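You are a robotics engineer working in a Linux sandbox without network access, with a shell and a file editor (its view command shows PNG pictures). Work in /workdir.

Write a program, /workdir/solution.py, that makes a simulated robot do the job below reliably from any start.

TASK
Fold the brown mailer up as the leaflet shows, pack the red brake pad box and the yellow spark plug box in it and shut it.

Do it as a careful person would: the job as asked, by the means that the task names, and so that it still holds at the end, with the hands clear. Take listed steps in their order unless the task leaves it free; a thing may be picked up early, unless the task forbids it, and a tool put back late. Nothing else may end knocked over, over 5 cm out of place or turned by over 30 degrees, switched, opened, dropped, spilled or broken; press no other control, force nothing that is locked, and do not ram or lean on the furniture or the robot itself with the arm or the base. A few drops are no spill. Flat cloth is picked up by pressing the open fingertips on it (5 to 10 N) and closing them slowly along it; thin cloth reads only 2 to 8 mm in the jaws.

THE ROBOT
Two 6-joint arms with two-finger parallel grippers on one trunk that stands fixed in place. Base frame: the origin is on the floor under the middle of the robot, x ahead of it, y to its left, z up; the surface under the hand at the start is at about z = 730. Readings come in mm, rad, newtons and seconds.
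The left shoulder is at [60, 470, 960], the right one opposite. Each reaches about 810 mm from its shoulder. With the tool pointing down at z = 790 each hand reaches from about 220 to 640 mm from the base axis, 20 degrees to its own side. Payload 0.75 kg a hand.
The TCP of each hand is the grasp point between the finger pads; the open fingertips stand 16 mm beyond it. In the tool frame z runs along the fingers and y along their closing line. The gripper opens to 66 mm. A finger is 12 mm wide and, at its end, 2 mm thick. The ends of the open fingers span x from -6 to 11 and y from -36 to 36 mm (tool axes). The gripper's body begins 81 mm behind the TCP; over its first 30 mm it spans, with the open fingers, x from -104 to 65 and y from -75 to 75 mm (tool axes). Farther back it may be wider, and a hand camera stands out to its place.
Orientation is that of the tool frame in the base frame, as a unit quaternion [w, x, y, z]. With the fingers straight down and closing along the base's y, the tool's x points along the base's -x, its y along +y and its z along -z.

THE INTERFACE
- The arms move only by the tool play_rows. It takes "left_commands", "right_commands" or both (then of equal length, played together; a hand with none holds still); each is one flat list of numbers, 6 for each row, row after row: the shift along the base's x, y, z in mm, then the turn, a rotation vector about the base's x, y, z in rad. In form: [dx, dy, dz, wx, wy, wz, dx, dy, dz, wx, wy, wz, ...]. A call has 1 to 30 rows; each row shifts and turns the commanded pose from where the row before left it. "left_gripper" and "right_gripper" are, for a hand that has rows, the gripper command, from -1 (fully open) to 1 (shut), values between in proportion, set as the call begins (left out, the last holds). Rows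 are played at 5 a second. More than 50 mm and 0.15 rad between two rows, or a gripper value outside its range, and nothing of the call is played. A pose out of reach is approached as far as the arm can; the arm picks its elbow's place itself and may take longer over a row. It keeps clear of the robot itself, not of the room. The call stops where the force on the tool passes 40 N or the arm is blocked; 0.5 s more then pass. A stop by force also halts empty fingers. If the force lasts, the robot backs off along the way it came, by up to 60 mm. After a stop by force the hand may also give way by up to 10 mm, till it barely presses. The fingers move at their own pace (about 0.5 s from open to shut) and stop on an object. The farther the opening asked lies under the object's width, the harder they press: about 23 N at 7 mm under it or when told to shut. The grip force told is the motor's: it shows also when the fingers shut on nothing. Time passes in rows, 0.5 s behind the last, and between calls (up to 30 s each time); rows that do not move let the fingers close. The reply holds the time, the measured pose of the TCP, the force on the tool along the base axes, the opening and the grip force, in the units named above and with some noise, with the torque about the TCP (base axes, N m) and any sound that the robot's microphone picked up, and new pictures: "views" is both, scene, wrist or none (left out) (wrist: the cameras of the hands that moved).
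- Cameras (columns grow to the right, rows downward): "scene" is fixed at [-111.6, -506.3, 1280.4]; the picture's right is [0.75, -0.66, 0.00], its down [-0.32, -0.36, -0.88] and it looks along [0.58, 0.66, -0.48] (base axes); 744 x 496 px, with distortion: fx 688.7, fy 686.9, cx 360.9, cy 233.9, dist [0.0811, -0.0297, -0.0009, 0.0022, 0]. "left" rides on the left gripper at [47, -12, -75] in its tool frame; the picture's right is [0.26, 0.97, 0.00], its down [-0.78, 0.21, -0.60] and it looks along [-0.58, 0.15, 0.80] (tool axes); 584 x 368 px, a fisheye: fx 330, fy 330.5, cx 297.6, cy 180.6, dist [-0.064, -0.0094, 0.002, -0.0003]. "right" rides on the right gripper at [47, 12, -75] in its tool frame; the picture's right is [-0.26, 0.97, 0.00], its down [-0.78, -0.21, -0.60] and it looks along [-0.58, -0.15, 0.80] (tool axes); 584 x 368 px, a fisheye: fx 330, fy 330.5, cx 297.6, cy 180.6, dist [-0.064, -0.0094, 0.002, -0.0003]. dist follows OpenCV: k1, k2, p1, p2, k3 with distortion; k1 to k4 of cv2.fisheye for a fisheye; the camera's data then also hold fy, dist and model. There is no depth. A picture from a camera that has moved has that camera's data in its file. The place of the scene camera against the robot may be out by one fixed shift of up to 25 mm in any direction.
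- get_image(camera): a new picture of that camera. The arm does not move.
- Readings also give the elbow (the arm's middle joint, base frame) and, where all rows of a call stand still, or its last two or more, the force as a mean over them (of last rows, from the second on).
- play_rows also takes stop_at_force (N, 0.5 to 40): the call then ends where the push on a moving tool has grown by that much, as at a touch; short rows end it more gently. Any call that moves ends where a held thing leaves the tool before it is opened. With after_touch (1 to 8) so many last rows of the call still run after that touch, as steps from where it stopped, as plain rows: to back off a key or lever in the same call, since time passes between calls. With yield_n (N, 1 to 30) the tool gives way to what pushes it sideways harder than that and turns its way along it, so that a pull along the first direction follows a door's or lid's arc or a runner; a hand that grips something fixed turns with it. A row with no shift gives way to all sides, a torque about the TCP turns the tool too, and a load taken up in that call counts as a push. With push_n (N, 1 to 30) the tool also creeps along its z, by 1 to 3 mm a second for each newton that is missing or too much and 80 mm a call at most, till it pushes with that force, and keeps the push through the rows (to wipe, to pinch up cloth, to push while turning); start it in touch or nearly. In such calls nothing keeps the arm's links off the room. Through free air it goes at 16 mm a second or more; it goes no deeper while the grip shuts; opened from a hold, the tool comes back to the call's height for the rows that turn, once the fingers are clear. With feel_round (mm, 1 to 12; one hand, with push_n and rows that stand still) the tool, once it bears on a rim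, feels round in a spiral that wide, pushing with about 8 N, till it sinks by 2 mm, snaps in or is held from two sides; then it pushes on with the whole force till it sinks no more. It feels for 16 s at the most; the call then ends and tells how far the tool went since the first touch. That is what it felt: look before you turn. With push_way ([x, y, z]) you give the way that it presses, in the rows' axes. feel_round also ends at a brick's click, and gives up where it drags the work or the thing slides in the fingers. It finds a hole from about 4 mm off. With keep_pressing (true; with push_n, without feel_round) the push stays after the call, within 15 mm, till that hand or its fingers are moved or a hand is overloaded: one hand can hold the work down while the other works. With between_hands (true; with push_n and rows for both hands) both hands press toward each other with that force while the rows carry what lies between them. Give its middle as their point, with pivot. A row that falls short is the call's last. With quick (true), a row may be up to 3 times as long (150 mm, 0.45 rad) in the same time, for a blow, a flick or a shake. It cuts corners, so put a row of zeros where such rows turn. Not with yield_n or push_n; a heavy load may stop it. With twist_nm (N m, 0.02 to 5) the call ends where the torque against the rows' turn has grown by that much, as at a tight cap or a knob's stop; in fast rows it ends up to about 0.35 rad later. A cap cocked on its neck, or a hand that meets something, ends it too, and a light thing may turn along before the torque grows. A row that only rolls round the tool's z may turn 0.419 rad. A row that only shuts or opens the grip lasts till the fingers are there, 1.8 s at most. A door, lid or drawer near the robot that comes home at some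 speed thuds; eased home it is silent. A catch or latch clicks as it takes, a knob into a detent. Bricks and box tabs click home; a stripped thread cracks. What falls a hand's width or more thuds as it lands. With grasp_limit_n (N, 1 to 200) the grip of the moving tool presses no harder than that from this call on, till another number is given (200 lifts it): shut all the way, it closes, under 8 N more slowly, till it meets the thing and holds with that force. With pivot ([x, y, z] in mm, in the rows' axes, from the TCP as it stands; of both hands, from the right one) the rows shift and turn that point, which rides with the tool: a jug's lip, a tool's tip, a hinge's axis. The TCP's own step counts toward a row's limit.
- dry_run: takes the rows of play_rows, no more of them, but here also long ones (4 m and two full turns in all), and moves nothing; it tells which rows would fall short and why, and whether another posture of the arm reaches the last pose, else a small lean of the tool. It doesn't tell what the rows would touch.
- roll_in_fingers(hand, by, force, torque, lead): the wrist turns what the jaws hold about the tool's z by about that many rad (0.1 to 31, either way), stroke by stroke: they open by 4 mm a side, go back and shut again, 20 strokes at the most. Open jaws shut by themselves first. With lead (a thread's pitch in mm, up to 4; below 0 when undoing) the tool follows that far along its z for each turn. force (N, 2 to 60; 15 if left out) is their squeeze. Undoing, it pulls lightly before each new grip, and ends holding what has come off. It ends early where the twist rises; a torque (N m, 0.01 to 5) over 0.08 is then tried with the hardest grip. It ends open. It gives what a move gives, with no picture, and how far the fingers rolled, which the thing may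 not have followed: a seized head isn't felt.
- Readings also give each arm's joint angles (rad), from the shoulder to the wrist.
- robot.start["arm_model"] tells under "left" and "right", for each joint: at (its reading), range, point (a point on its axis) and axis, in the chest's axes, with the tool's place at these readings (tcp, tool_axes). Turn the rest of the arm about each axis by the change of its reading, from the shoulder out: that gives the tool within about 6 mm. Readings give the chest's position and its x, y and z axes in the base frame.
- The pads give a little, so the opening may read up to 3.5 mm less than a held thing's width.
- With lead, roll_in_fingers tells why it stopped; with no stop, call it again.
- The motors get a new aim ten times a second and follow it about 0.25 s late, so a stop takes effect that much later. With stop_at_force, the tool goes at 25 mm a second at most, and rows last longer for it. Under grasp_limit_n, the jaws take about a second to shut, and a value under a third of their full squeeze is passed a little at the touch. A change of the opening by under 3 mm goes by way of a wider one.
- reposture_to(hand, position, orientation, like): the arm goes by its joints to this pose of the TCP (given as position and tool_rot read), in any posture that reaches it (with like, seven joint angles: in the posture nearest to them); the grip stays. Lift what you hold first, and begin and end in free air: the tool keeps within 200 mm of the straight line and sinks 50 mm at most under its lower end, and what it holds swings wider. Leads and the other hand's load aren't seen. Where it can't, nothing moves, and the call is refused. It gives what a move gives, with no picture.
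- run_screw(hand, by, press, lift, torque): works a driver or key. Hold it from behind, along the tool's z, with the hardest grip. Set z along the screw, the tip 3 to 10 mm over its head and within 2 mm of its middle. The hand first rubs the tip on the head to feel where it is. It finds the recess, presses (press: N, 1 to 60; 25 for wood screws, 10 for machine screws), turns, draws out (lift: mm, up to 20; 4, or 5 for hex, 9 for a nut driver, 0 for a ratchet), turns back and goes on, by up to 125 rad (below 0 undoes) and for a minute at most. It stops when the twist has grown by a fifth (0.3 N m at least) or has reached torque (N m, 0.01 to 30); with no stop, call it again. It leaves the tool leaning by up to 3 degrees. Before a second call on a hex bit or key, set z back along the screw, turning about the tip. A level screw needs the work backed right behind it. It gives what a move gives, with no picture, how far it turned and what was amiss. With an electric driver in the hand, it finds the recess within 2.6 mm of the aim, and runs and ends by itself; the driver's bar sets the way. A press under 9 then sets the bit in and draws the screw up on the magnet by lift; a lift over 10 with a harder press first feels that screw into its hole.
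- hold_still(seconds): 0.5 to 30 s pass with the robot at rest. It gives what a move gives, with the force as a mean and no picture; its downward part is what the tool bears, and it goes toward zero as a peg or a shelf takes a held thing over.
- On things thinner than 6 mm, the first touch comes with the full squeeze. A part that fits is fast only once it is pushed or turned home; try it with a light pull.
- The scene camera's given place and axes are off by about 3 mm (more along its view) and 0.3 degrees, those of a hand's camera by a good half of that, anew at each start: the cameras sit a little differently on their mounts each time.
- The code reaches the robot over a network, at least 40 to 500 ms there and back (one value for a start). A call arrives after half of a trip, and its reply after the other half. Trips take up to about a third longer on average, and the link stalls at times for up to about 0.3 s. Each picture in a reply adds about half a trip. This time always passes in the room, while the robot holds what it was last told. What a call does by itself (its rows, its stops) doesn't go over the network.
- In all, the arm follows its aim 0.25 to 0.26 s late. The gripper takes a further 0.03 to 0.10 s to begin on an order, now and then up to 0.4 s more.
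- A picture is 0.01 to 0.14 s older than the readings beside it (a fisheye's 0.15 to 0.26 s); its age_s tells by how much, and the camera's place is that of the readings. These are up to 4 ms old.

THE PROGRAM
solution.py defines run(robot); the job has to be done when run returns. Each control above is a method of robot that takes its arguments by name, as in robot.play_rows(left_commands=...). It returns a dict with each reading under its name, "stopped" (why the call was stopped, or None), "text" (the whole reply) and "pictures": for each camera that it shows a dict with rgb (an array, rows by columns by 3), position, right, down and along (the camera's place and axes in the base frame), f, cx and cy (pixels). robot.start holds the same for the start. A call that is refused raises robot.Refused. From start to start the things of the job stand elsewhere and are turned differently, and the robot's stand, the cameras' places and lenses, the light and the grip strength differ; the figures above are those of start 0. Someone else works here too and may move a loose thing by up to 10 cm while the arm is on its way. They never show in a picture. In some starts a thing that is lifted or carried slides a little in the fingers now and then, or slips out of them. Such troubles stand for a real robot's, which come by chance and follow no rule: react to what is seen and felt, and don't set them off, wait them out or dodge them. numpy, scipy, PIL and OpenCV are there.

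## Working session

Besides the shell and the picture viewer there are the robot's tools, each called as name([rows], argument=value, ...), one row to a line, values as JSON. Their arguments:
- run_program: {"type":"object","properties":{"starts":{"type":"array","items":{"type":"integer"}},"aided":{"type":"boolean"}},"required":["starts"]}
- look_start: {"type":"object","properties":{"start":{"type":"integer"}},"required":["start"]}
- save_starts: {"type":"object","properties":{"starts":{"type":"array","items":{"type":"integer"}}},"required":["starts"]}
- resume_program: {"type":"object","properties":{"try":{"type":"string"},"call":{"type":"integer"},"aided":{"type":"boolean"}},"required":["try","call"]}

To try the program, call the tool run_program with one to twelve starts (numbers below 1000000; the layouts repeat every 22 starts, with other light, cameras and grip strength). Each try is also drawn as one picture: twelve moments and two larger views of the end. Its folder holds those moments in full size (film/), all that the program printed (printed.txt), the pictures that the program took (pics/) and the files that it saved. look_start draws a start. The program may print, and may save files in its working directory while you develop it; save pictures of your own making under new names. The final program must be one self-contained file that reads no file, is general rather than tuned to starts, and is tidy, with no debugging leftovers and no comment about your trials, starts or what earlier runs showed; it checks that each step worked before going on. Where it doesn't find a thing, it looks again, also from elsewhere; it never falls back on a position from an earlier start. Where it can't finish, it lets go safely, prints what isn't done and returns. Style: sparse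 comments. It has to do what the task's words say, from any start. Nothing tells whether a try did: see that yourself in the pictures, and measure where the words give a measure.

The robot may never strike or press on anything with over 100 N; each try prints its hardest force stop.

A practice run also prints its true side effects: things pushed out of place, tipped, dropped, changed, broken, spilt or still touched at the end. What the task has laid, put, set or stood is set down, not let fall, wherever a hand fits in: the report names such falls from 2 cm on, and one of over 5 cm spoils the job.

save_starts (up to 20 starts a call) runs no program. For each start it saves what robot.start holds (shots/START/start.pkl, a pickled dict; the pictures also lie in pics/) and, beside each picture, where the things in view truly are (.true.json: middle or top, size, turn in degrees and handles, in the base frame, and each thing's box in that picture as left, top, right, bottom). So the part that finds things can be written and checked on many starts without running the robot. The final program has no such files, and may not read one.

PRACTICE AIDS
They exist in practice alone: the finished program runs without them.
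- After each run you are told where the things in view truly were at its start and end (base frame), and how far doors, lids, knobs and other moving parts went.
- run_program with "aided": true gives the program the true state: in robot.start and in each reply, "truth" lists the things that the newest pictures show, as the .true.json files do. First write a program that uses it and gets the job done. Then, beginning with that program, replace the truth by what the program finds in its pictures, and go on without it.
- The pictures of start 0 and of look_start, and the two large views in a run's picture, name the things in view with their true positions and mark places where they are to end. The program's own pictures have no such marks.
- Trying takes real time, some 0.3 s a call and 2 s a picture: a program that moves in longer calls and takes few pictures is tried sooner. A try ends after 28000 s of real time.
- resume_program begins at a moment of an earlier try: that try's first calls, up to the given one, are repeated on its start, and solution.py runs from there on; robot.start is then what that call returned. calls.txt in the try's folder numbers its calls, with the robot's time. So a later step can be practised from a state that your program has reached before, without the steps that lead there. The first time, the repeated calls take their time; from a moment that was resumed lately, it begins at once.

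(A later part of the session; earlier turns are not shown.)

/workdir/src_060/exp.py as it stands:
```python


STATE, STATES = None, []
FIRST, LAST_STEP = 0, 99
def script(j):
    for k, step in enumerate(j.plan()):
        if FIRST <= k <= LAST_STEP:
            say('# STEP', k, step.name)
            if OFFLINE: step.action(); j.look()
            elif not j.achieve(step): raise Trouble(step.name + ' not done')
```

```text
    self.park(self.R)
    ~~~~~~~~~^^^^^^^^
  File "solution.py", line 891, in park
    self.travel(hand, self.outlook(hand, 265))
    ~~~~~~~~~~~^^^^^^^^^^^^^^^^^^^^^^^^^^^^^^^
  File "solution.py", line 852, in travel
    self.rig.play({hand: self.route(hand, *points)}, None if opening is None else {hand: grip_for(opening)}, [hand], **options)
    ~~~~~~~~~~~~~^^^^^^^^^^^^^^^^^^^^^^^^^^^^^^^^^^^^^^^^^^^^^^^^^^^^^^^^^^^^^^^^^^^^^^^^^^^^^^^^^^^^^^^^^^^^^^^^^^^^^^^^^^^^^^
  File "solution.py", line 279, in play
    self.call(self.robot.play_rows, rest, **args, views=views if n <= 30 else 'none', **options)
    ~~~~~~~~~^^^^^^^^^^^^^^^^^^^^^^^^^^^^^^^^^^^^^^^^^^^^^^^^^^^^^^^^^^^^^^^^^^^^^^^^^^^^^^^^^^^
  File "solution.py", line 305, in call
    self.noted(moving)
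    ~~~~~~~~~~^^^^^^^^
  File "solution.py", line 677, in noted
    s = ' | '.join('%s %s d%s F%s o%.0f g%.0f' % (h.name[0], (Mi @ h.now)[:3, 3], ((Mi @ h.now)[:3, 3] - (Mi @ h.aim)[:3, 3]).round().astype(int), (h.force @ job.M[:3, :3]).round().astype(int), h.opening, r[h.name + '_gripper_force']) for h in shown)
  File "solution.py", line 677, in <genexpr>
    s = ' | '.join('%s %s d%s F%s o%.0f g%.0f' % (h.name[0], (Mi @ h.now)[:3, 3], ((Mi @ h.now)[:3, 3] - (Mi @ h.aim)[:3, 3]).round().astype(int), (h.force @ job.M[:3, :3]).round().astype(int), h.opening, r[h.name + '_gripper_force']) for h in shown)
                                                                                                                                                    ^^^^^^^
AttributeError: 'Hand' object has no attribute 'force'

start 148: the program crashed; ended at 3 s after 1 calls; force stops 0; side effects: none; picture: runs/061_start148/film.png
truly, at the start (base frame, mm): brown mailer middle [353.0, 85.0, 731.0], turned -78.0 degrees; red brake pad box middle [458.0, -177.0, 741.0], turned -62.0 degrees; brown mailer inside top [357.0, 86.0, 733.0], turned -78.0 degrees; yellow spark plug box middle [553.0, -247.0, 741.0], turned 168.0 degrees; brown mailer left outer wall middle [327.0, 205.0, 731.0], turned to -0.0 degrees (shut 90.0, open 0.0); brown mailer left front ear middle [252.0, 178.0, 731.0], turned to -0.0 degrees (shut 90.0, open 0.0); brown mailer front wall middle [274.0, 68.0, 731.0], turned to 0.0 degrees (shut 90.0, open 0.0); round orange lens middle [405.0, -300.0, 754.0], turned -90.0 degrees; round orange lens middle [305.0, -300.0, 754.0], turned -90.0 degrees; brown mailer left wall top middle [320.0, 237.0, 731.0], turned to -0.0 degrees (shut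 90.0, open 0.0); brown mailer left back ear middle [407.0, 212.0, 731.0], turned to 0.0 degrees (shut 90.0, open 0.0); brown mailer back wall middle [432.0, 102.0, 731.0], turned to -0.0 degrees (shut 90.0, open 0.0); blue jet kit box middle [325.0, -185.0, 739.0], turned -88.0 degrees; brown mailer left inner wall middle [314.0, 267.0, 731.0], turned to -0.0 degrees (shut 90.0, open 0.0); brown mailer right inner wall middle [392.0, -97.0, 731.0], turned to -0.0 degrees (shut 90.0, open 0.0); brown mailer left lid wing middle [487.0, 219.0, 731.0], turned to 0.0 degrees (shut 90.0, open 0.0)
truly, at the end (base frame, mm): brown mailer middle [353.0, 85.0, 731.0], turned -78.0 degrees; red brake pad box middle [458.0, -177.0, 741.0], turned -62.0 degrees; brown mailer inside top [357.0, 86.0, 733.0], turned -78.0 degrees; yellow spark plug box middle [553.0, -247.0, 741.0], turned 168.0 degrees; round orange lens middle [305.0, -300.0, 754.0], turned -90.0 degrees; blue jet kit box middle [325.0, -185.0, 739.0], turned -88.0 degrees; round orange lens middle [405.0, -300.0, 754.0], turned -90.0 degrees; large white bulb middle [280.0, -417.0, 757.0], turned -90.0 degrees; chrome reflector bowl middle [370.0, -385.0, 741.0], turned -90.0 degrees; brown mailer right inner wall middle [392.0, -97.0, 731.0], turned to -0.0 degrees (shut 90.0, open 0.0); brown mailer left outer wall middle [327.0, 205.0, 731.0], turned to -0.0 degrees (shut 90.0, open 0.0); brown mailer right front ear middle [299.0, -41.0, 731.0], turned to -0.0 degrees (shut 90.0, open 0.0); brown mailer right wall top middle [385.0, -66.0, 731.0], turned to -0.0 degrees (shut 90.0, open 0.0); brown mailer left front ear middle [252.0, 178.0, 731.0], turned to -0.0 degrees (shut 90.0, open 0.0); brown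 mailer front wall middle [274.0, 68.0, 731.0], turned to 0.0 degrees (shut 90.0, open 0.0); brown mailer left wall top middle [320.0, 237.0, 731.0], turned to -0.0 degrees (shut 90.0, open 0.0)
truly, parts that move: brown mailer left outer wall turns from 90 (shut) to 0 (open) degrees: -0 at the start, -0 to -0 on the way, -0 at the end; brown mailer left front ear turns from 90 (shut) to 0 (open) degrees: -0 at the start, -0 to -0 on the way, -0 at the end; brown mailer front wall turns from 90 (shut) to 0 (open) degrees: 0 at the start, 0 to 0 on the way, 0 at the end; brown mailer left wall top turns from 90 (shut) to 0 (open) degrees: -0 at the start, -0 to -0 on the way, -0 at the end; brown mailer left back ear turns from 90 (shut) to 0 (open) degrees: 0 at the start, 0 to 0 on the way, 0 at the end; brown mailer back wall turns from 90 (shut) to 0 (open) degrees: -0 at the start, -0 to -0 on the way, -0 at the end; brown mailer left inner wall turns from 90 (shut) to 0 (open) degrees: -0 at the start, -0 to -0 on the way, -0 at the end; brown mailer right inner wall turns from 90 (shut) to 0 (open) degrees: -0 at the start, -0 to -0 on the way, -0 at the end
Traceback (most recent call last):
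  File "solution.py", line 735, in run
    try: script(job)
         ~~~~~~^^^^^
  File "solution.py", line 1397, in script
    elif not j.achieve(step): raise Trouble(step.name + ' not done')
             ~~~~~~~~~^^^^^^
  File "solution.py", line 1368, in achieve
    self.attempt(step.name, step.action)
    ~~~~~~~~~~~~^^^^^^^^^^^^^^^^^^^^^^^^
  File "solution.py", line 1359, in attempt
    action()
    ~~~~~~^^
  File "solution.py", line 697, in survey
    super().survey()
    ~~~~~~~~~~~~~~^^
  File "solution.py", line 875, in survey
    self.park(self.R)
    ~~~~~~~~~^^^^^^^^
  File "solution.py", line 891, in park
    self.travel(hand, self.outlook(hand, 265))
    ~~~~~~~~~~~^^^^^^^^^^^^^^^^^^^^^^^^^^^^^^^
  File "solution.py", line 852, in travel
    self.rig.play({hand: self.route(hand, *points)}, None if opening is None else {hand: grip_for(opening)}, [hand], **options)
    ~~~~~~~~~~~~~^^^^^^^^^^^^^^^^^^^^^^^^^^^^^^^^^^^^^^^^^^^^^^^^^^^^^^^^^^^^^^^^^^^^^^^^^^^^^^^^^^^^^^^^^^^^^^^^^^^^^^^^^^^^^^
  File "solution.py", line 279, in play
    self.call(self.robot.play_rows, rest, **args, views=views if n <= 30 else 'none', **options)
    ~~~~~~~~~^^^^^^^^^^^^^^^^^^^^^^^^^^^^^^^^^^^^^^^^^^^^^^^^^^^^^^^^^^^^^^^^^^^^^^^^^^^^^^^^^^^
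  File "solution.py", line 305, in call
    self.noted(moving)
    ~~~~~~~~~~^^^^^^^^
  File "solution.py", line 677, in noted
    s = ' | '.join('%s %s d%s F%s o%.0f g%.0f' % (h.name[0], (Mi @ h.now)[:3, 3], ((Mi @ h.now)[:3, 3] - (Mi @ h.aim)[:3, 3]).round().astype(int), (h.force @ job.M[:3, :3]).round().astype(int), h.opening, r[h.name + '_gripper_force']) for h in shown)
  File "solution.py", line 677, in <genexpr>
    s = ' | '.join('%s %s d%s F%s o%.0f g%.0f' % (h.name[0], (Mi @ h.now)[:3, 3], ((Mi @ h.now)[:3, 3] - (Mi @ h.aim)[:3, 3]).round().astype(int), (h.force @ job.M[:3, :3]).round().astype(int), h.opening, r[h.name + '_gripper_force']) for h in shown)
                                                                                                                                                    ^^^^^^^
AttributeError: 'Hand' object has no attribute 'force'

start 149: the program crashed; ended at 3 s after 1 calls; force stops 0; side effects: none; picture: runs/061_start149/film.png
truly, at the start (base frame, mm): brown mailer middle [315.0, 51.0, 731.0], turned -73.0 degrees; red brake pad box middle [520.0, -258.0, 741.0], turned 105.0 degrees; brown mailer inside top [318.0, 52.0, 733.0], turned -73.0 degrees; yellow spark plug box middle [386.0, -218.0, 741.0], turned -84.0 degrees; round orange lens middle [405.0, -300.0, 754.0], turned -90.0 degrees; chrome reflector bowl middle [370.0, -385.0, 741.0], turned -90.0 degrees; round orange lens middle [305.0, -300.0, 754.0], turned -90.0 degrees; black lamp housing middle [485.0, -435.0, 744.0], turned -90.0 degrees; brown mailer back wall middle [392.0, 75.0, 731.0], turned to -0.0 degrees (shut 90.0, open 0.0); red reflector button middle [360.0, -457.0, 737.0], turned -90.0 degrees; large white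 bulb middle [280.0, -417.0, 757.0], turned -90.0 degrees; brown mailer front wall middle [238.0, 28.0, 731.0], turned to 0.0 degrees (shut 90.0, open 0.0); brown mailer left back ear middle [357.0, 182.0, 731.0], turned to 0.0 degrees (shut 90.0, open 0.0); brown mailer right back ear middle [423.0, -33.0, 731.0], turned to 0.0 degrees (shut 90.0, open 0.0); brown mailer left outer wall middle [279.0, 168.0, 731.0], turned to -0.0 degrees (shut 90.0, open 0.0); brown mailer right outer wall middle [351.0, -66.0, 731.0], turned to -0.0 degrees (shut 90.0, open 0.0)
truly, at the end (base frame, mm): brown mailer middle [315.0, 51.0, 731.0], turned -73.0 degrees; red brake pad box middle [520.0, -258.0, 741.0], turned 105.0 degrees; brown mailer inside top [318.0, 52.0, 733.0], turned -73.0 degrees; yellow spark plug box middle [386.0, -218.0, 741.0], turned -84.0 degrees; round orange lens middle [305.0, -300.0, 754.0], turned -90.0 degrees; blue jet kit box middle [268.0, -165.0, 739.0], turned -87.0 degrees; round orange lens middle [405.0, -300.0, 754.0], turned -90.0 degrees; brown mailer right inner wall middle [369.0, -127.0, 731.0], turned to -0.0 degrees (shut 90.0, open 0.0); large white bulb middle [280.0, -417.0, 757.0], turned -90.0 degrees; brown mailer right wall top middle [360.0, -97.0, 731.0], turned to -0.0 degrees (shut 90.0, open 0.0); chrome reflector bowl middle [370.0, -385.0, 741.0], turned -90.0 degrees; brown mailer right front ear middle [272.0, -79.0, 731.0], turned to -0.0 degrees (shut 90.0, open 0.0); brown mailer right outer wall middle [351.0, -66.0, 731.0], turned to -0.0 degrees (shut 90.0, open 0.0); small orange bulb middle [280.0, -465.0, 754.0], turned -90.0 degrees; brown mailer back wall middle [392.0, 75.0, 731.0], turned to -0.0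 degrees (shut 90.0, open 0.0); bulb rack middle [280.0, -465.0, 737.0], turned -90.0 degrees
truly, parts that move: brown mailer back wall turns from 90 (shut) to 0 (open) degrees: -0 at the start, -0 to -0 on the way, -0 at the end; brown mailer front wall turns from 90 (shut) to 0 (open) degrees: 0 at the start, 0 to 0 on the way, 0 at the end; brown mailer left back ear turns from 90 (shut) to 0 (open) degrees: 0 at the start, 0 to 0 on the way, 0 at the end; brown mailer right back ear turns from 90 (shut) to 0 (open) degrees: 0 at the start, 0 to 0 on the way, 0 at the end; brown mailer left outer wall turns from 90 (shut) to 0 (open) degrees: -0 at the start, -0 to -0 on the way, -0 at the end; brown mailer right outer wall turns from 90 (shut) to 0 (open) degrees: -0 at the start, -0 to -0 on the way, -0 at the end; brown mailer right inner wall turns from 90 (shut) to 0 (open) degrees: -0 at the start, -0 to -0 on the way, -0 at the end; brown mailer right wall top turns from 90 (shut) to 0 (open) degrees: -0 at the start, -0 to -0 on the way, -0 at the end
Traceback (most recent call last):
  File "solution.py", line 735, in run
    try: script(job)
         ~~~~~~^^^^^
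  File "solution.py", line 1397, in script
    elif not j.achieve(step): raise Trouble(step.name + ' not done')
             ~~~~~~~~~^^^^^^
  File "solution.py", line 1368, in achieve
    self.attempt(step.name, step.action)
    ~~~~~~~~~~~~^^^^^^^^^^^^^^^^^^^^^^^^
  File "solution.py", line 1359, in attempt
    action()
    ~~~~~~^^
  File "solution.py", line 697, in survey
    super().survey()
    ~~~~~~~~~~~~~~^^
  File "solution.py", line 875, in survey
    self.park(self.R)
    ~~~~~~~~~^^^^^^^^
  File "solution.py", line 891, in park
    self.travel(hand, self.outlook(hand, 265))
    ~~~~~~~~~~~^^^^^^^^^^^^^^^^^^^^^^^^^^^^^^^
  File "solution.py", line 852, in travel
    self.rig.play({hand: self.route(hand, *points)}, None if opening is None else {hand: grip_for(opening)}, [hand], **options)
    ~~~~~~~~~~~~~^^^^^^^^^^^^^^^^^^^^^^^^^^^^^^^^^^^^^^^^^^^^^^^^^^^^^^^^^^^^^^^^^^^^^^^^^^^^^^^^^^^^^^^^^^^^^^^^^^^^^^^^^^^^^^
  File "solution.py", line 279, in play
    self.call(self.robot.play_rows, rest, **args, views=views if n <= 30 else 'none', **options)
    ~~~~~~~~~^^^^^^^^^^^^^^^^^^^^^^^^^^^^^^^^^^^^^^^^^^^^^^^^^^^^^^^^^^^^^^^^^^^^^^^^^^^^^^^^^^^
  File "solution.py", line 305, in call
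    self.noted(moving)
    ~~~~~~~~~~^^^^^^^^
  File "solution.py", line 677, in noted
    s = ' | '.join('%s %s d%s F%s o%.0f g%.0f' % (h.name[0], (Mi @ h.now)[:3, 3], ((Mi @ h.now)[:3, 3] - (Mi @ h.aim)[:3, 3]).round().astype(int), (h.force @ job.M[:3, :3]).round().astype(int), h.opening, r[h.name + '_gripper_force']) for h in shown)
  File "solution.py", line 677, in <genexpr>
    s = ' | '.join('%s %s d%s F%s o%.0f g%.0f' % (h.name[0], (Mi @ h.now)[:3, 3], ((Mi @ h.now)[:3, 3] - (Mi @ h.aim)[:3, 3]).round().astype(int), (h.force @ job.M[:3, :3]).round().astype(int), h.opening, r[h.name + '_gripper_force']) for h in shown)
                                                                                                                                                    ^^^^^^^
AttributeError: 'Hand' object has no attribute 'force'

start 150: the program crashed; ended at 4 s after 1 calls; force stops 0; side effects: none; picture: runs/061_start150/film.png
truly, at the start (base frame, mm): brown mailer middle [366.0, 47.0, 731.0], turned -75.0 degrees; red brake pad box middle [520.0, -260.0, 741.0], turned -93.0 degrees; brown mailer inside top [370.0, 48.0, 733.0], turned -75.0 degrees; yellow spark plug box middle [547.0, -140.0, 741.0], turned 61.0 degrees; round orange lens middle [405.0, -300.0, 754.0], turned -90.0 degrees; round orange lens middle [305.0, -300.0, 754.0], turned -90.0 degrees; blue jet kit box middle [284.0, -192.0, 739.0], turned -91.0 degrees; brown mailer left outer wall middle [335.0, 166.0, 731.0], turned to -0.0 degrees (shut 90.0, open 0.0); brown mailer right inner wall middle [414.0, -133.0, 731.0], turned to -0.0 degrees (shut 90.0, open 0.0); brown mailer front wall middle [288.0, 27.0, 731.0], turned to 0.0 degrees (shut 90.0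, open 0.0); brown mailer left front ear middle [261.0, 136.0, 731.0], turned to -0.0 degrees (shut 90.0, open 0.0); brown mailer right wall top middle [406.0, -102.0, 731.0], turned to -0.0 degrees (shut 90.0, open 0.0); brown mailer back wall middle [444.0, 68.0, 731.0], turned to -0.0 degrees (shut 90.0, open 0.0); brown mailer left wall top middle [326.0, 197.0, 731.0], turned to -0.0 degrees (shut 90.0, open 0.0); brown mailer left back ear middle [414.0, 176.0, 731.0], turned to 0.0 degrees (shut 90.0, open 0.0); brown mailer right front ear middle [318.0, -82.0, 731.0], turned to -0.0 degrees (shut 90.0, open 0.0)
truly, at the end (base frame, mm): brown mailer middle [366.0, 47.0, 731.0], turned -75.0 degrees; red brake pad box middle [520.0, -260.0, 741.0], turned -93.0 degrees; brown mailer inside top [370.0, 48.0, 733.0], turned -75.0 degrees; yellow spark plug box middle [547.0, -140.0, 741.0], turned 61.0 degrees; round orange lens middle [305.0, -300.0, 754.0], turned -90.0 degrees; blue jet kit box middle [284.0, -192.0, 739.0], turned -91.0 degrees; round orange lens middle [405.0, -300.0, 754.0], turned -90.0 degrees; large white bulb middle [280.0, -417.0, 757.0], turned -90.0 degrees; chrome reflector bowl middle [370.0, -385.0, 741.0], turned -90.0 degrees; brown mailer right front ear middle [318.0, -82.0, 731.0], turned to -0.0 degrees (shut 90.0, open 0.0); brown mailer right inner wall middle [414.0, -133.0, 731.0], turned to -0.0 degrees (shut 90.0, open 0.0); brown mailer left outer wall middle [335.0, 166.0, 731.0], turned to -0.0 degrees (shut 90.0, open 0.0); brown mailer front wall middle [288.0, 27.0, 731.0], turned to 0.0 degrees (shut 90.0, open 0.0); brown mailer left front ear middle [261.0, 136.0, 731.0], turned to -0.0 degrees (shut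 90.0, open 0.0); brown mailer right wall top middle [406.0, -102.0, 731.0], turned to -0.0 degrees (shut 90.0, open 0.0); brown mailer back wall middle [444.0, 68.0, 731.0], turned to -0.0 degrees (shut 90.0, open 0.0)
truly, parts that move: brown mailer left outer wall turns from 90 (shut) to 0 (open) degrees: -0 at the start, -0 to -0 on the way, -0 at the end; brown mailer right inner wall turns from 90 (shut) to 0 (open) degrees: -0 at the start, -0 to -0 on the way, -0 at the end; brown mailer front wall turns from 90 (shut) to 0 (open) degrees: 0 at the start, 0 to 0 on the way, 0 at the end; brown mailer left front ear turns from 90 (shut) to 0 (open) degrees: -0 at the start, -0 to -0 on the way, -0 at the end; brown mailer right wall top turns from 90 (shut) to 0 (open) degrees: -0 at the start, -0 to -0 on the way, -0 at the end; brown mailer back wall turns from 90 (shut) to 0 (open) degrees: -0 at the start, -0 to -0 on the way, -0 at the end; brown mailer left wall top turns from 90 (shut) to 0 (open) degrees: -0 at the start, -0 to -0 on the way, -0 at the end; brown mailer left back ear turns from 90 (shut) to 0 (open) degrees: 0 at the start, 0 to 0 on the way, 0 at the end
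Traceback (most recent call last):
  File "solution.py", line 735, in run
    try: script(job)
         ~~~~~~^^^^^
  File "solution.py", line 1397, in script
    elif not j.achieve(step): raise Trouble(step.name + ' not done')
             ~~~~~~~~~^^^^^^
  File "solution.py", line 1368, in achieve
    self.attempt(step.name, step.action)
    ~~~~~~~~~~~~^^^^^^^^^^^^^^^^^^^^^^^^
  File "solution.py", line 1359, in attempt
    action()
    ~~~~~~^^
  File "solution.py", line 697, in survey
    super().survey()
    ~~~~~~~~~~~~~~^^
  File "solution.py", line 875, in survey
    self.park(self.R)
    ~~~~~~~~~^^^^^^^^
  File "solution.py", line 891, in park
    self.travel(hand, self.outlook(hand, 265))
    ~~~~~~~~~~~^^^^^^^^^^^^^^^^^^^^^^^^^^^^^^^
  File "solution.py", line 852, in travel
    self.rig.play({hand: self.route(hand, *points)}, None if opening is None else {hand: grip_for(opening)}, [hand], **options)
    ~~~~~~~~~~~~~^^^^^^^^^^^^^^^^^^^^^^^^^^^^^^^^^^^^^^^^^^^^^^^^^^^^^^^^^^^^^^^^^^^^^^^^^^^^^^^^^^^^^^^^^^^^^^^^^^^^^^^^^^^^^^
  File "solution.py", line 279, in play
    self.call(self.robot.play_rows, rest, **args, views=views if n <= 30 else 'none', **options)
    ~~~~~~~~~^^^^^^^^^^^^^^^^^^^^^^^^^^^^^^^^^^^^^^^^^^^^^^^^^^^^^^^^^^^^^^^^^^^^^^^^^^^^^^^^^^^
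  File "solution.py", line 305, in call
    self.noted(moving)
    ~~~~~~~~~~^^^^^^^^
  File "solution.py", line 677, in noted
    s = ' | '.join('%s %s d%s F%s o%.0f g%.0f' % (h.name[0], (Mi @ h.now)[:3, 3], ((Mi @ h.now)[:3, 3] - (Mi @ h.aim)[:3, 3]).round().astype(int), (h.force @ job.M[:3, :3]).round().astype(int), h.opening, r[h.name + '_gripper_force']) for h in shown)
  File "solution.py", line 677, in <genexpr>
    s = ' | '.join('%s %s d%s F%s o%.0f g%.0f' % (h.name[0], (Mi @ h.now)[:3, 3], ((Mi @ h.now)[:3, 3] - (Mi @ h.aim)[:3, 3]).round().astype(int), (h.force @ job.M[:3, :3]).round().astype(int), h.opening, r[h.name + '_gripper_force']) for h in shown)
                                                                                                                                                    ^^^^^^^
AttributeError: 'Hand' object has no attribute 'force'

start 153: the program crashed; ended at 3 s after 1 calls; force stops 0; side effects: none; picture: runs/061_start153/film.png
truly, at the start (base frame, mm): brown mailer middle [309.0, 44.0, 731.0], turned -83.0 degrees; red brake pad box middle [522.0, -159.0, 741.0], turned 66.0 degrees; brown mailer inside top [313.0, 45.0, 733.0], turned -83.0 degrees; yellow spark plug box middle [503.0, -260.0, 741.0], turned -50.0 degrees; round orange lens middle [405.0, -300.0, 754.0], turned -90.0 degrees; round orange lens middle [305.0, -300.0, 754.0], turned -90.0 degrees; blue jet kit box middle [343.0, -224.0, 739.0], turned -82.0 degrees; chrome reflector bowl middle [370.0, -385.0, 741.0], turned -90.0 degrees; large white bulb middle [280.0, -417.0, 757.0], turned -90.0 degrees; brown mailer right inner wall middle [333.0, -141.0, 731.0], turned to -0.0 degrees (shut 90.0, open 0.0); red reflector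 button middle [360.0, -457.0, 737.0], turned -90.0 degrees; small orange bulb middle [280.0, -465.0, 754.0], turned -90.0 degrees; brown mailer back wall middle [389.0, 54.0, 731.0], turned to -0.0 degrees (shut 90.0, open 0.0); black lamp housing middle [485.0, -435.0, 744.0], turned -90.0 degrees; brown mailer right wall top middle [329.0, -109.0, 731.0], turned to -0.0 degrees (shut 90.0, open 0.0); bulb rack middle [280.0, -465.0, 737.0], turned -90.0 degrees
truly, at the end (base frame, mm): brown mailer middle [309.0, 44.0, 731.0], turned -83.0 degrees; red brake pad box middle [522.0, -159.0, 741.0], turned 66.0 degrees; brown mailer inside top [313.0, 45.0, 733.0], turned -83.0 degrees; yellow spark plug box middle [503.0, -260.0, 741.0], turned -50.0 degrees; round orange lens middle [305.0, -300.0, 754.0], turned -90.0 degrees; blue jet kit box middle [343.0, -224.0, 739.0], turned -82.0 degrees; round orange lens middle [405.0, -300.0, 754.0], turned -90.0 degrees; brown mailer right inner wall middle [333.0, -141.0, 731.0], turned to -0.0 degrees (shut 90.0, open 0.0); brown mailer right wall top middle [329.0, -109.0, 731.0], turned to -0.0 degrees (shut 90.0, open 0.0); large white bulb middle [280.0, -417.0, 757.0], turned -90.0 degrees; chrome reflector bowl middle [370.0, -385.0, 741.0], turned -90.0 degrees; brown mailer right outer wall middle [325.0, -77.0, 731.0], turned to -0.0 degrees (shut 90.0, open 0.0); brown mailer right front ear middle [245.0, -77.0, 731.0], turned to -0.0 degrees (shut 90.0, open 0.0); brown mailer right back ear middle [402.0, -58.0, 731.0], turned to 0.0 degrees (shut 90.0, open 0.0); bulb rack middle [280.0, -465.0, 737.0], turned -90.0 degrees; red reflector button middle [360.0, -457.0, 737.0], turned -90.0 degrees
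truly, parts that move: brown mailer right inner wall turns from 90 (shut) to 0 (open) degrees: -0 at the start, -0 to -0 on the way, -0 at the end; brown mailer back wall turns from 90 (shut) to 0 (open) degrees: -0 at the start, -0 to -0 on the way, -0 at the end; brown mailer right wall top turns from 90 (shut) to 0 (open) degrees: -0 at the start, -0 to -0 on the way, -0 at the end; brown mailer right outer wall turns from 90 (shut) to 0 (open) degrees: -0 at the start, -0 to -0 on the way, -0 at the end; brown mailer right front ear turns from 90 (shut) to 0 (open) degrees: -0 at the start, -0 to -0 on the way, -0 at the end; brown mailer right back ear turns from 90 (shut) to 0 (open) degrees: 0 at the start, 0 to 0 on the way, 0 at the end
Traceback (most recent call last):
  File "solution.py", line 735, in run
    try: script(job)
         ~~~~~~^^^^^
  File "solution.py", line 1397, in script
    elif not j.achieve(step): raise Trouble(step.name + ' not done')
             ~~~~~~~~~^^^^^^
  File "solution.py", line 1368, in achieve
    self.attempt(step.name, step.action)
    ~~~~~~~~~~~~^^^^^^^^^^^^^^^^^^^^^^^^
  File "solution.py", line 1359, in attempt
    action()
    ~~~~~~^^
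  File "solution.py", line 697, in survey
    super().survey()
    ~~~~~~~~~~~~~~^^
  File "solution.py", line 875, in survey
    self.park(self.R)
    ~~~~~~~~~^^^^^^^^
  File "solution.py", line 891, in park
    self.travel(hand, self.outlook(hand, 265))
    ~~~~~~~~~~~^^^^^^^^^^^^^^^^^^^^^^^^^^^^^^^
  File "solution.py", line 852, in travel
    self.rig.play({hand: self.route(hand, *points)}, None if opening is None else {hand: grip_for(opening)}, [hand], **options)
    ~~~~~~~~~~~~~^^^^^^^^^^^^^^^^^^^^^^^^^^^^^^^^^^^^^^^^^^^^^^^^^^^^^^^^^^^^^^^^^^^^^^^^^^^^^^^^^^^^^^^^^^^^^^^^^^^^^^^^^^^^^^
  File "solution.py", line 279, in play
    self.call(self.robot.play_rows, rest, **args, views=views if n <= 30 else 'none', **options)
    ~~~~~~~~~^^^^^^^^^^^^^^^^^^^^^^^^^^^^^^^^^^^^^^^^^^^^^^^^^^^^^^^^^^^^^^^^^^^^^^^^^^^^^^^^^^^
  File "solution.py", line 305, in call
    self.noted(moving)
    ~~~~~~~~~~^^^^^^^^
  File "solution.py", line 677, in noted
    s = ' | '.join('%s %s d%s F%s o%.0f g%.0f' % (h.name[0], (Mi @ h.now)[:3, 3], ((Mi @ h.now)[:3, 3] - (Mi @ h.aim)[:3, 3]).round().astype(int), (h.force @ job.M[:3, :3]).round().astype(int), h.opening, r[h.name + '_gripper_force']) for h in shown)
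  File "solution.py", line 677, in <genexpr>
    s = ' | '.join('%s %s d%s F%s o%.0f g%.0f' % (h.name[0], (Mi @ h.now)[:3, 3], ((Mi @ h.now)[:3, 3] - (Mi @ h.aim)[:3, 3]).round().astype(int), (h.force @ job.M[:3, :3]).round().astype(int), h.opening, r[h.name + '_gripper_force']) for h in shown)
                                                                                                                                                    ^^^^^^^
AttributeError: 'Hand' object has no attribute 'force'
```

```bash
cd /workdir && cat mk.sh && wc -l src/*.py && cat src/debug.py src/exp.py
```

```text
cd /workdir; cat src/base.py src/rig.py src/mailer.py src/vision.py src/debug.py src/steps.py src/exp.py > solution.py
  142 src/base.py
  117 src/debug.py
   23 src/exp.py
   32 src/exp_cal.py
   43 src/mailer.py
  182 src/rig.py
   33 src/rig0.py
   75 src/rig1.py
  638 src/steps.py
  165 src/steps_crack.py
  253 src/vision.py
 1703 total


import pickle, json, os, sys, copy
np.set_printoptions(precision=1, suppress=True, linewidth=200)
LOG = open('log.txt', 'w')
def say(*a): print(*a, file=LOG, flush=True)
SHORT = {'front wall':'F','back wall':'B','left front ear':'lfe','right front ear':'rfe','left back ear':'lbe','right back ear':'rbe','left outer wall':'lo','right outer wall':'ro','left wall top':'lt','right wall top':'rt','left inner wall':'li','right inner wall':'ri','lid':'lid','left lid wing':'lw','right lid wing':'rw','tuck flap':'tuck'}
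def truth_dict(r):
    return {SHORT[t['name'][13:]]: t['now'] for t in r.get('truth', []) if 'now' in t and t['name'][13:] in SHORT}
def truth_pose(r):
    T = {t['name']: t for t in r.get('truth', [])}
    if 'brown mailer' not in T: return None
    m = T['brown mailer']; A, B = [(0, 0)], [m['centre'][:2]]
    PP = panel_poses({LONG[k]: v for k, v in truth_dict(r).items()})
    for k, t in T.items():
        n = LONG.get(SHORT.get(k[13:]))
        if n and all(p == 'floor' or 'brown mailer ' + FULL[p] in T for p in chain(n)):
            A.append(apply(PP[n], (*PIVOT[n], 1.5))[:2]); B.append(t['pivot'][:2])
    from scipy.optimize import least_squares
    a0 = np.radians(m['yaw'] + 90); A, B = np.array(A), np.array(B)
    def res(x): return np.r_[np.ravel(A @ rot(EZ * x[2])[:2, :2].T + x[:2] - B), (x[2] - a0) * 57]
    x = least_squares(res, [*m['centre'][:2], a0], loss='soft_l1').x
    return pose(rot(EZ * x[2]), (*x[:2], 730))
LONG = dict(F='front', B='back', lid='lid', tuck='tuck', **{s[0] + k: s + ' ' + v for s in HANDS for k, v in dict(fe='front ear', be='back ear', o='outer', t='top', i='inner', w='wing').items()})
FULL = {LONG[v]: k for k, v in SHORT.items()}
def chain(n): return [] if n == 'floor' else [PANELS[n][0]] + chain(PANELS[n][0])
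PIVOT = {n: PANELS[n][1] for n in CREASES}
for s_ in HANDS:
    PIVOT[s_ + ' front ear'] = (-80.7, 90 * SIGN[s_]); PIVOT[s_ + ' back ear'] = (80.7, 90 * SIGN[s_]); PIVOT[s_ + ' wing'] = (158, WING_V * SIGN[s_])
LAST, COUNT, FAULTS = {}, {}, {}
def truth_line(r):
    out = ['M%d,%d,%d %d t%d' % (*t['centre'], t['yaw'] + 90, t['tilt']) for t in r.get('truth', []) if t['name'] == 'brown mailer']
    if out == LAST.get('M'): out = []
    elif out: LAST['M'] = out
    return ' '.join(out + ['%s=%.0f' % kv for kv in sorted(truth_dict(r).items()) if abs(kv[1] - LAST.get(kv[0], 0)) > .9 and not LAST.update([kv])])
class DebugRig(Rig):
    def __init__(self, robot, state=None):
        super().__init__(robot)
        self.log, self.G, self.quiet = [robot.start], np.eye(4), 0
        if state:
            old = pickle.load(open('/workdir/runs/%s/log.pkl' % state[0], 'rb')); r = old[state[1]]
            self.log, self.G = [None] * state[1] + [r], old[-1]['G']
            for h in self.hands:
                h.__dict__.update({k: v for k, v in r['hands'][h.name].items() if k != 'x'}); h.model.x = old[-1]['x'][h.name]
            self.clicks = r.get('clicks', 0)
    def true_pose(self):
        for r in self.log[::-1]:
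            M = r and truth_pose(r)
            if M is not None: return self.G @ M
    def noted(self, paths):
        waiting = not paths; shown = paths or [h for h in self.hands if h.now[2, 3] < 900]
        r = dict(self.reply, clicks=self.clicks); self.log.append(r); job = self.job
        for c, p in r['pictures'].items(): cv2.imwrite('c%d_%s.png' % (len(self.log) - 1, c), p['rgb'][:, :, ::-1])
        r['hands'] = {h.name: dict({k: copy.deepcopy(v) for k, v in h.__dict__.items() if k != 'model'}, x=h.model.x.copy()) for h in self.hands}
        r['job'] = {k: copy.deepcopy(v) for k, v in job.__dict__.items() if k not in ('rig', 'L', 'R', 'shots')}
        Mt = self.true_pose(); Mi = inv(job.M if Mt is None else Mt)
        s = ' | '.join('%s %s d%s F%s o%.0f g%.0f' % (h.name[0], (Mi @ h.now)[:3, 3], ((Mi @ h.now)[:3, 3] - (Mi @ h.aim)[:3, 3]).round().astype(int), (h.force @ job.M[:3, :3]).round().astype(int), h.opening, r[h.name + '_gripper_force']) for h in shown)
        extra = [(k[:5] + ':' + str(r[k]))[:110] for k in r if 'reach' in k or 'sound' in k or 'hear' in k]
        f = sys._getframe(2)
        while f.f_code.co_name in ('call', 'go', 'play', 'travel', 'shoot', '<lambda>', '<listcomp>', 'wait', 'pinch', 'follow'): f = f.f_back
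        r['where'] = f.f_code.co_name
        if r['where'] == 'sight' and not r['stopped'] and not extra: return
        key = r['where'], list(paths)[0].name[0] if paths else 'w'
        COUNT[key] = COUNT.get(key, 0) + 1
        say(len(self.log) - 1, r['where'], ' '.join(s.split()), (r['stopped'] or '')[:75], *extra, truth_line(r))
        fault = FAULTS.get((*key, COUNT[key]))
        if fault: say('# FAULT', key); fault(self)
    def save(self):
        self.log[-1].update(G=self.G, x={h.name: h.model.x for h in self.hands})
        pickle.dump(self.log, open('log.pkl', 'wb'))
        pickle.dump([r and np.r_[r['left_position'], r['right_position']] for r in self.log], open('index.pkl', 'wb'))
class Debug:
    def withdraw(self):
        say('# trouble', str(sys.exc_info()[1])[:60]); super().withdraw()
    def survey(self):
        if OFFLINE: return
        super().survey()
        if 'truth' in self.rig.reply:
            self.rig.G = np.eye(4); self.rig.G = self.M @ inv(self.rig.true_pose())
        say('# edge %d' % self.edge, self.rig.G[:2, 3], self.L.model.x[12:15], self.R.model.x[12:15])
    def true_item(self, name):
        from_ = [r for r in self.rig.log[::-1] if r] if not OFFLINE else [{'truth': truth(LAYOUT).values()}]
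        t = [t for r in from_ for t in r.get('truth', []) if t['name'].startswith(name)][0]
        return self.rig.G @ flat(*t['centre'][:2], t['yaw'] + 90)
    def true_angles(self):
        out = {}
        for r in self.rig.log: out.update({LONG[k]: v for k, v in truth_dict(r or {}).items()})
        return out
    def look(self, doubt=()):
        if OFFLINE:
            for h in sorted(self.rig.hands, key=lambda hand: hand.aim[2, 3]): self.shoot(h, self.outlook(h))
            return
        super().look(doubt); Mt, A = self.rig.true_pose(), self.true_angles()
        say('# M', vec(*self.M[:2, 3], yaw_of(self.M)), '' if Mt is None else 'err%s' % vec(*(inv(Mt) @ self.M)[:2, 3], yaw_of(inv(Mt) @ self.M)),
            ' '.join('%s=%.0f' % (SHORT[FULL[k]], v) + ('/%.0f' % A[k] if k in A else '') for k, v in self.angles.items() if (k in doubt or k in WALLS or abs(v - A.get(k, v)) > 7) and max(abs(v), abs(A.get(k, 0))) > 2))
        self.rig.log[-1]['job'] = {k: copy.deepcopy(v) for k, v in self.__dict__.items() if k not in ('rig', 'L', 'R', 'shots')}
def traced(f, show):
    def g(*a, **k):
        out = f(*a, **k); say('#', f.__name__, show(out)); return out
    return g
track = traced(track, lambda o: 'q%.2f' % o[0])
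calibrate = traced(calibrate, lambda o: 'misfit %.1f' % o[1])
find_box = traced(find_box, lambda o: o and (vec(*o[0][:2, 3], yaw_of(o[0])), o[1]))
OFFLINE = False
def run(robot):
    global STATE, FIRST
    if STATES:
        key = lambda r: np.r_[r['left_position'], r['right_position']]
        index = lambda run: pickle.load(open('/workdir/runs/%s/index.pkl' % run, 'rb'))
        *STATE, FIRST = min(STATES, key=lambda s: np.abs(index(s[0])[s[1]] - key(robot.start)).sum())
        print('resumed', STATE, np.abs(index(STATE[0])[STATE[1]] - key(robot.start)).max().round(1))
    rig = DebugRig(robot, STATE)
    job = type('J', (Debug, Job), {})(rig); rig.job = job
    if STATE: job.__dict__.update(rig.log[-1]['job'])
    try: script(job)
    except Trouble as e: say('# TROUBLE', e); print('trouble', e, len(rig.log))
    finally: rig.save()


STATE, STATES = None, []
FIRST, LAST_STEP = 0, 99
def abort(rig): raise Trouble('injected')
def loose(rig): globals().update(GOOD=TUCKING, TUCKING=((42, 88, 36), (50, 100, 36), (57, 100, 36), (63, 100, 33), (68, 100, 28)))
def mend(rig): globals().update(TUCKING=GOOD)
def drop(rig): rig.go(rig.right, rig.right.aim, grip=-1, still=3); raise Trouble('injected drop')
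SAB = {('shut', 'l', 1): loose, ('shut', 'l', 4): mend}
PLAN = {133: {('roll_in', 'r', 7): abort}, 134: {('roll_in', 'l', 11): abort}, 138: {('roll_in', 'r', 4): abort, ('pack', 'r', 5): abort},
        142: SAB, 145: {('fold_ear', 'l', 7): abort, ('roll_in', 'l', 4): abort}, 147: {('pack', 'r', 4): drop},
        148: {('roll_in', 'r', 12): abort}, 149: {**SAB, ('fold_wing', 'r', 7): abort}, 150: {('stand_wall', 'l', 1): abort, ('crease_lid', 'l', 5): abort}}
def script(j):
    if not OFFLINE: FAULTS.update(PLAN.get(int(os.getcwd().split('start')[-1]), {}))
    for k, step in enumerate(j.plan()):
        if FIRST <= k <= LAST_STEP:
            say('# STEP', k, step.name)
            if OFFLINE:
                if HOOK and 'side' in step.name:
                    n = step.name.split()[0]; j.angles.update({n + ' outer': HOOK[0], n + ' top': HOOK[1]}); j.M = flat(372, 38, HOOK[2])
                step.action(); j.look()
            elif not j.achieve(step): raise Trouble(step.name + ' not done')
HOOK = eval(os.environ.get('HOOK', 'None'))
```

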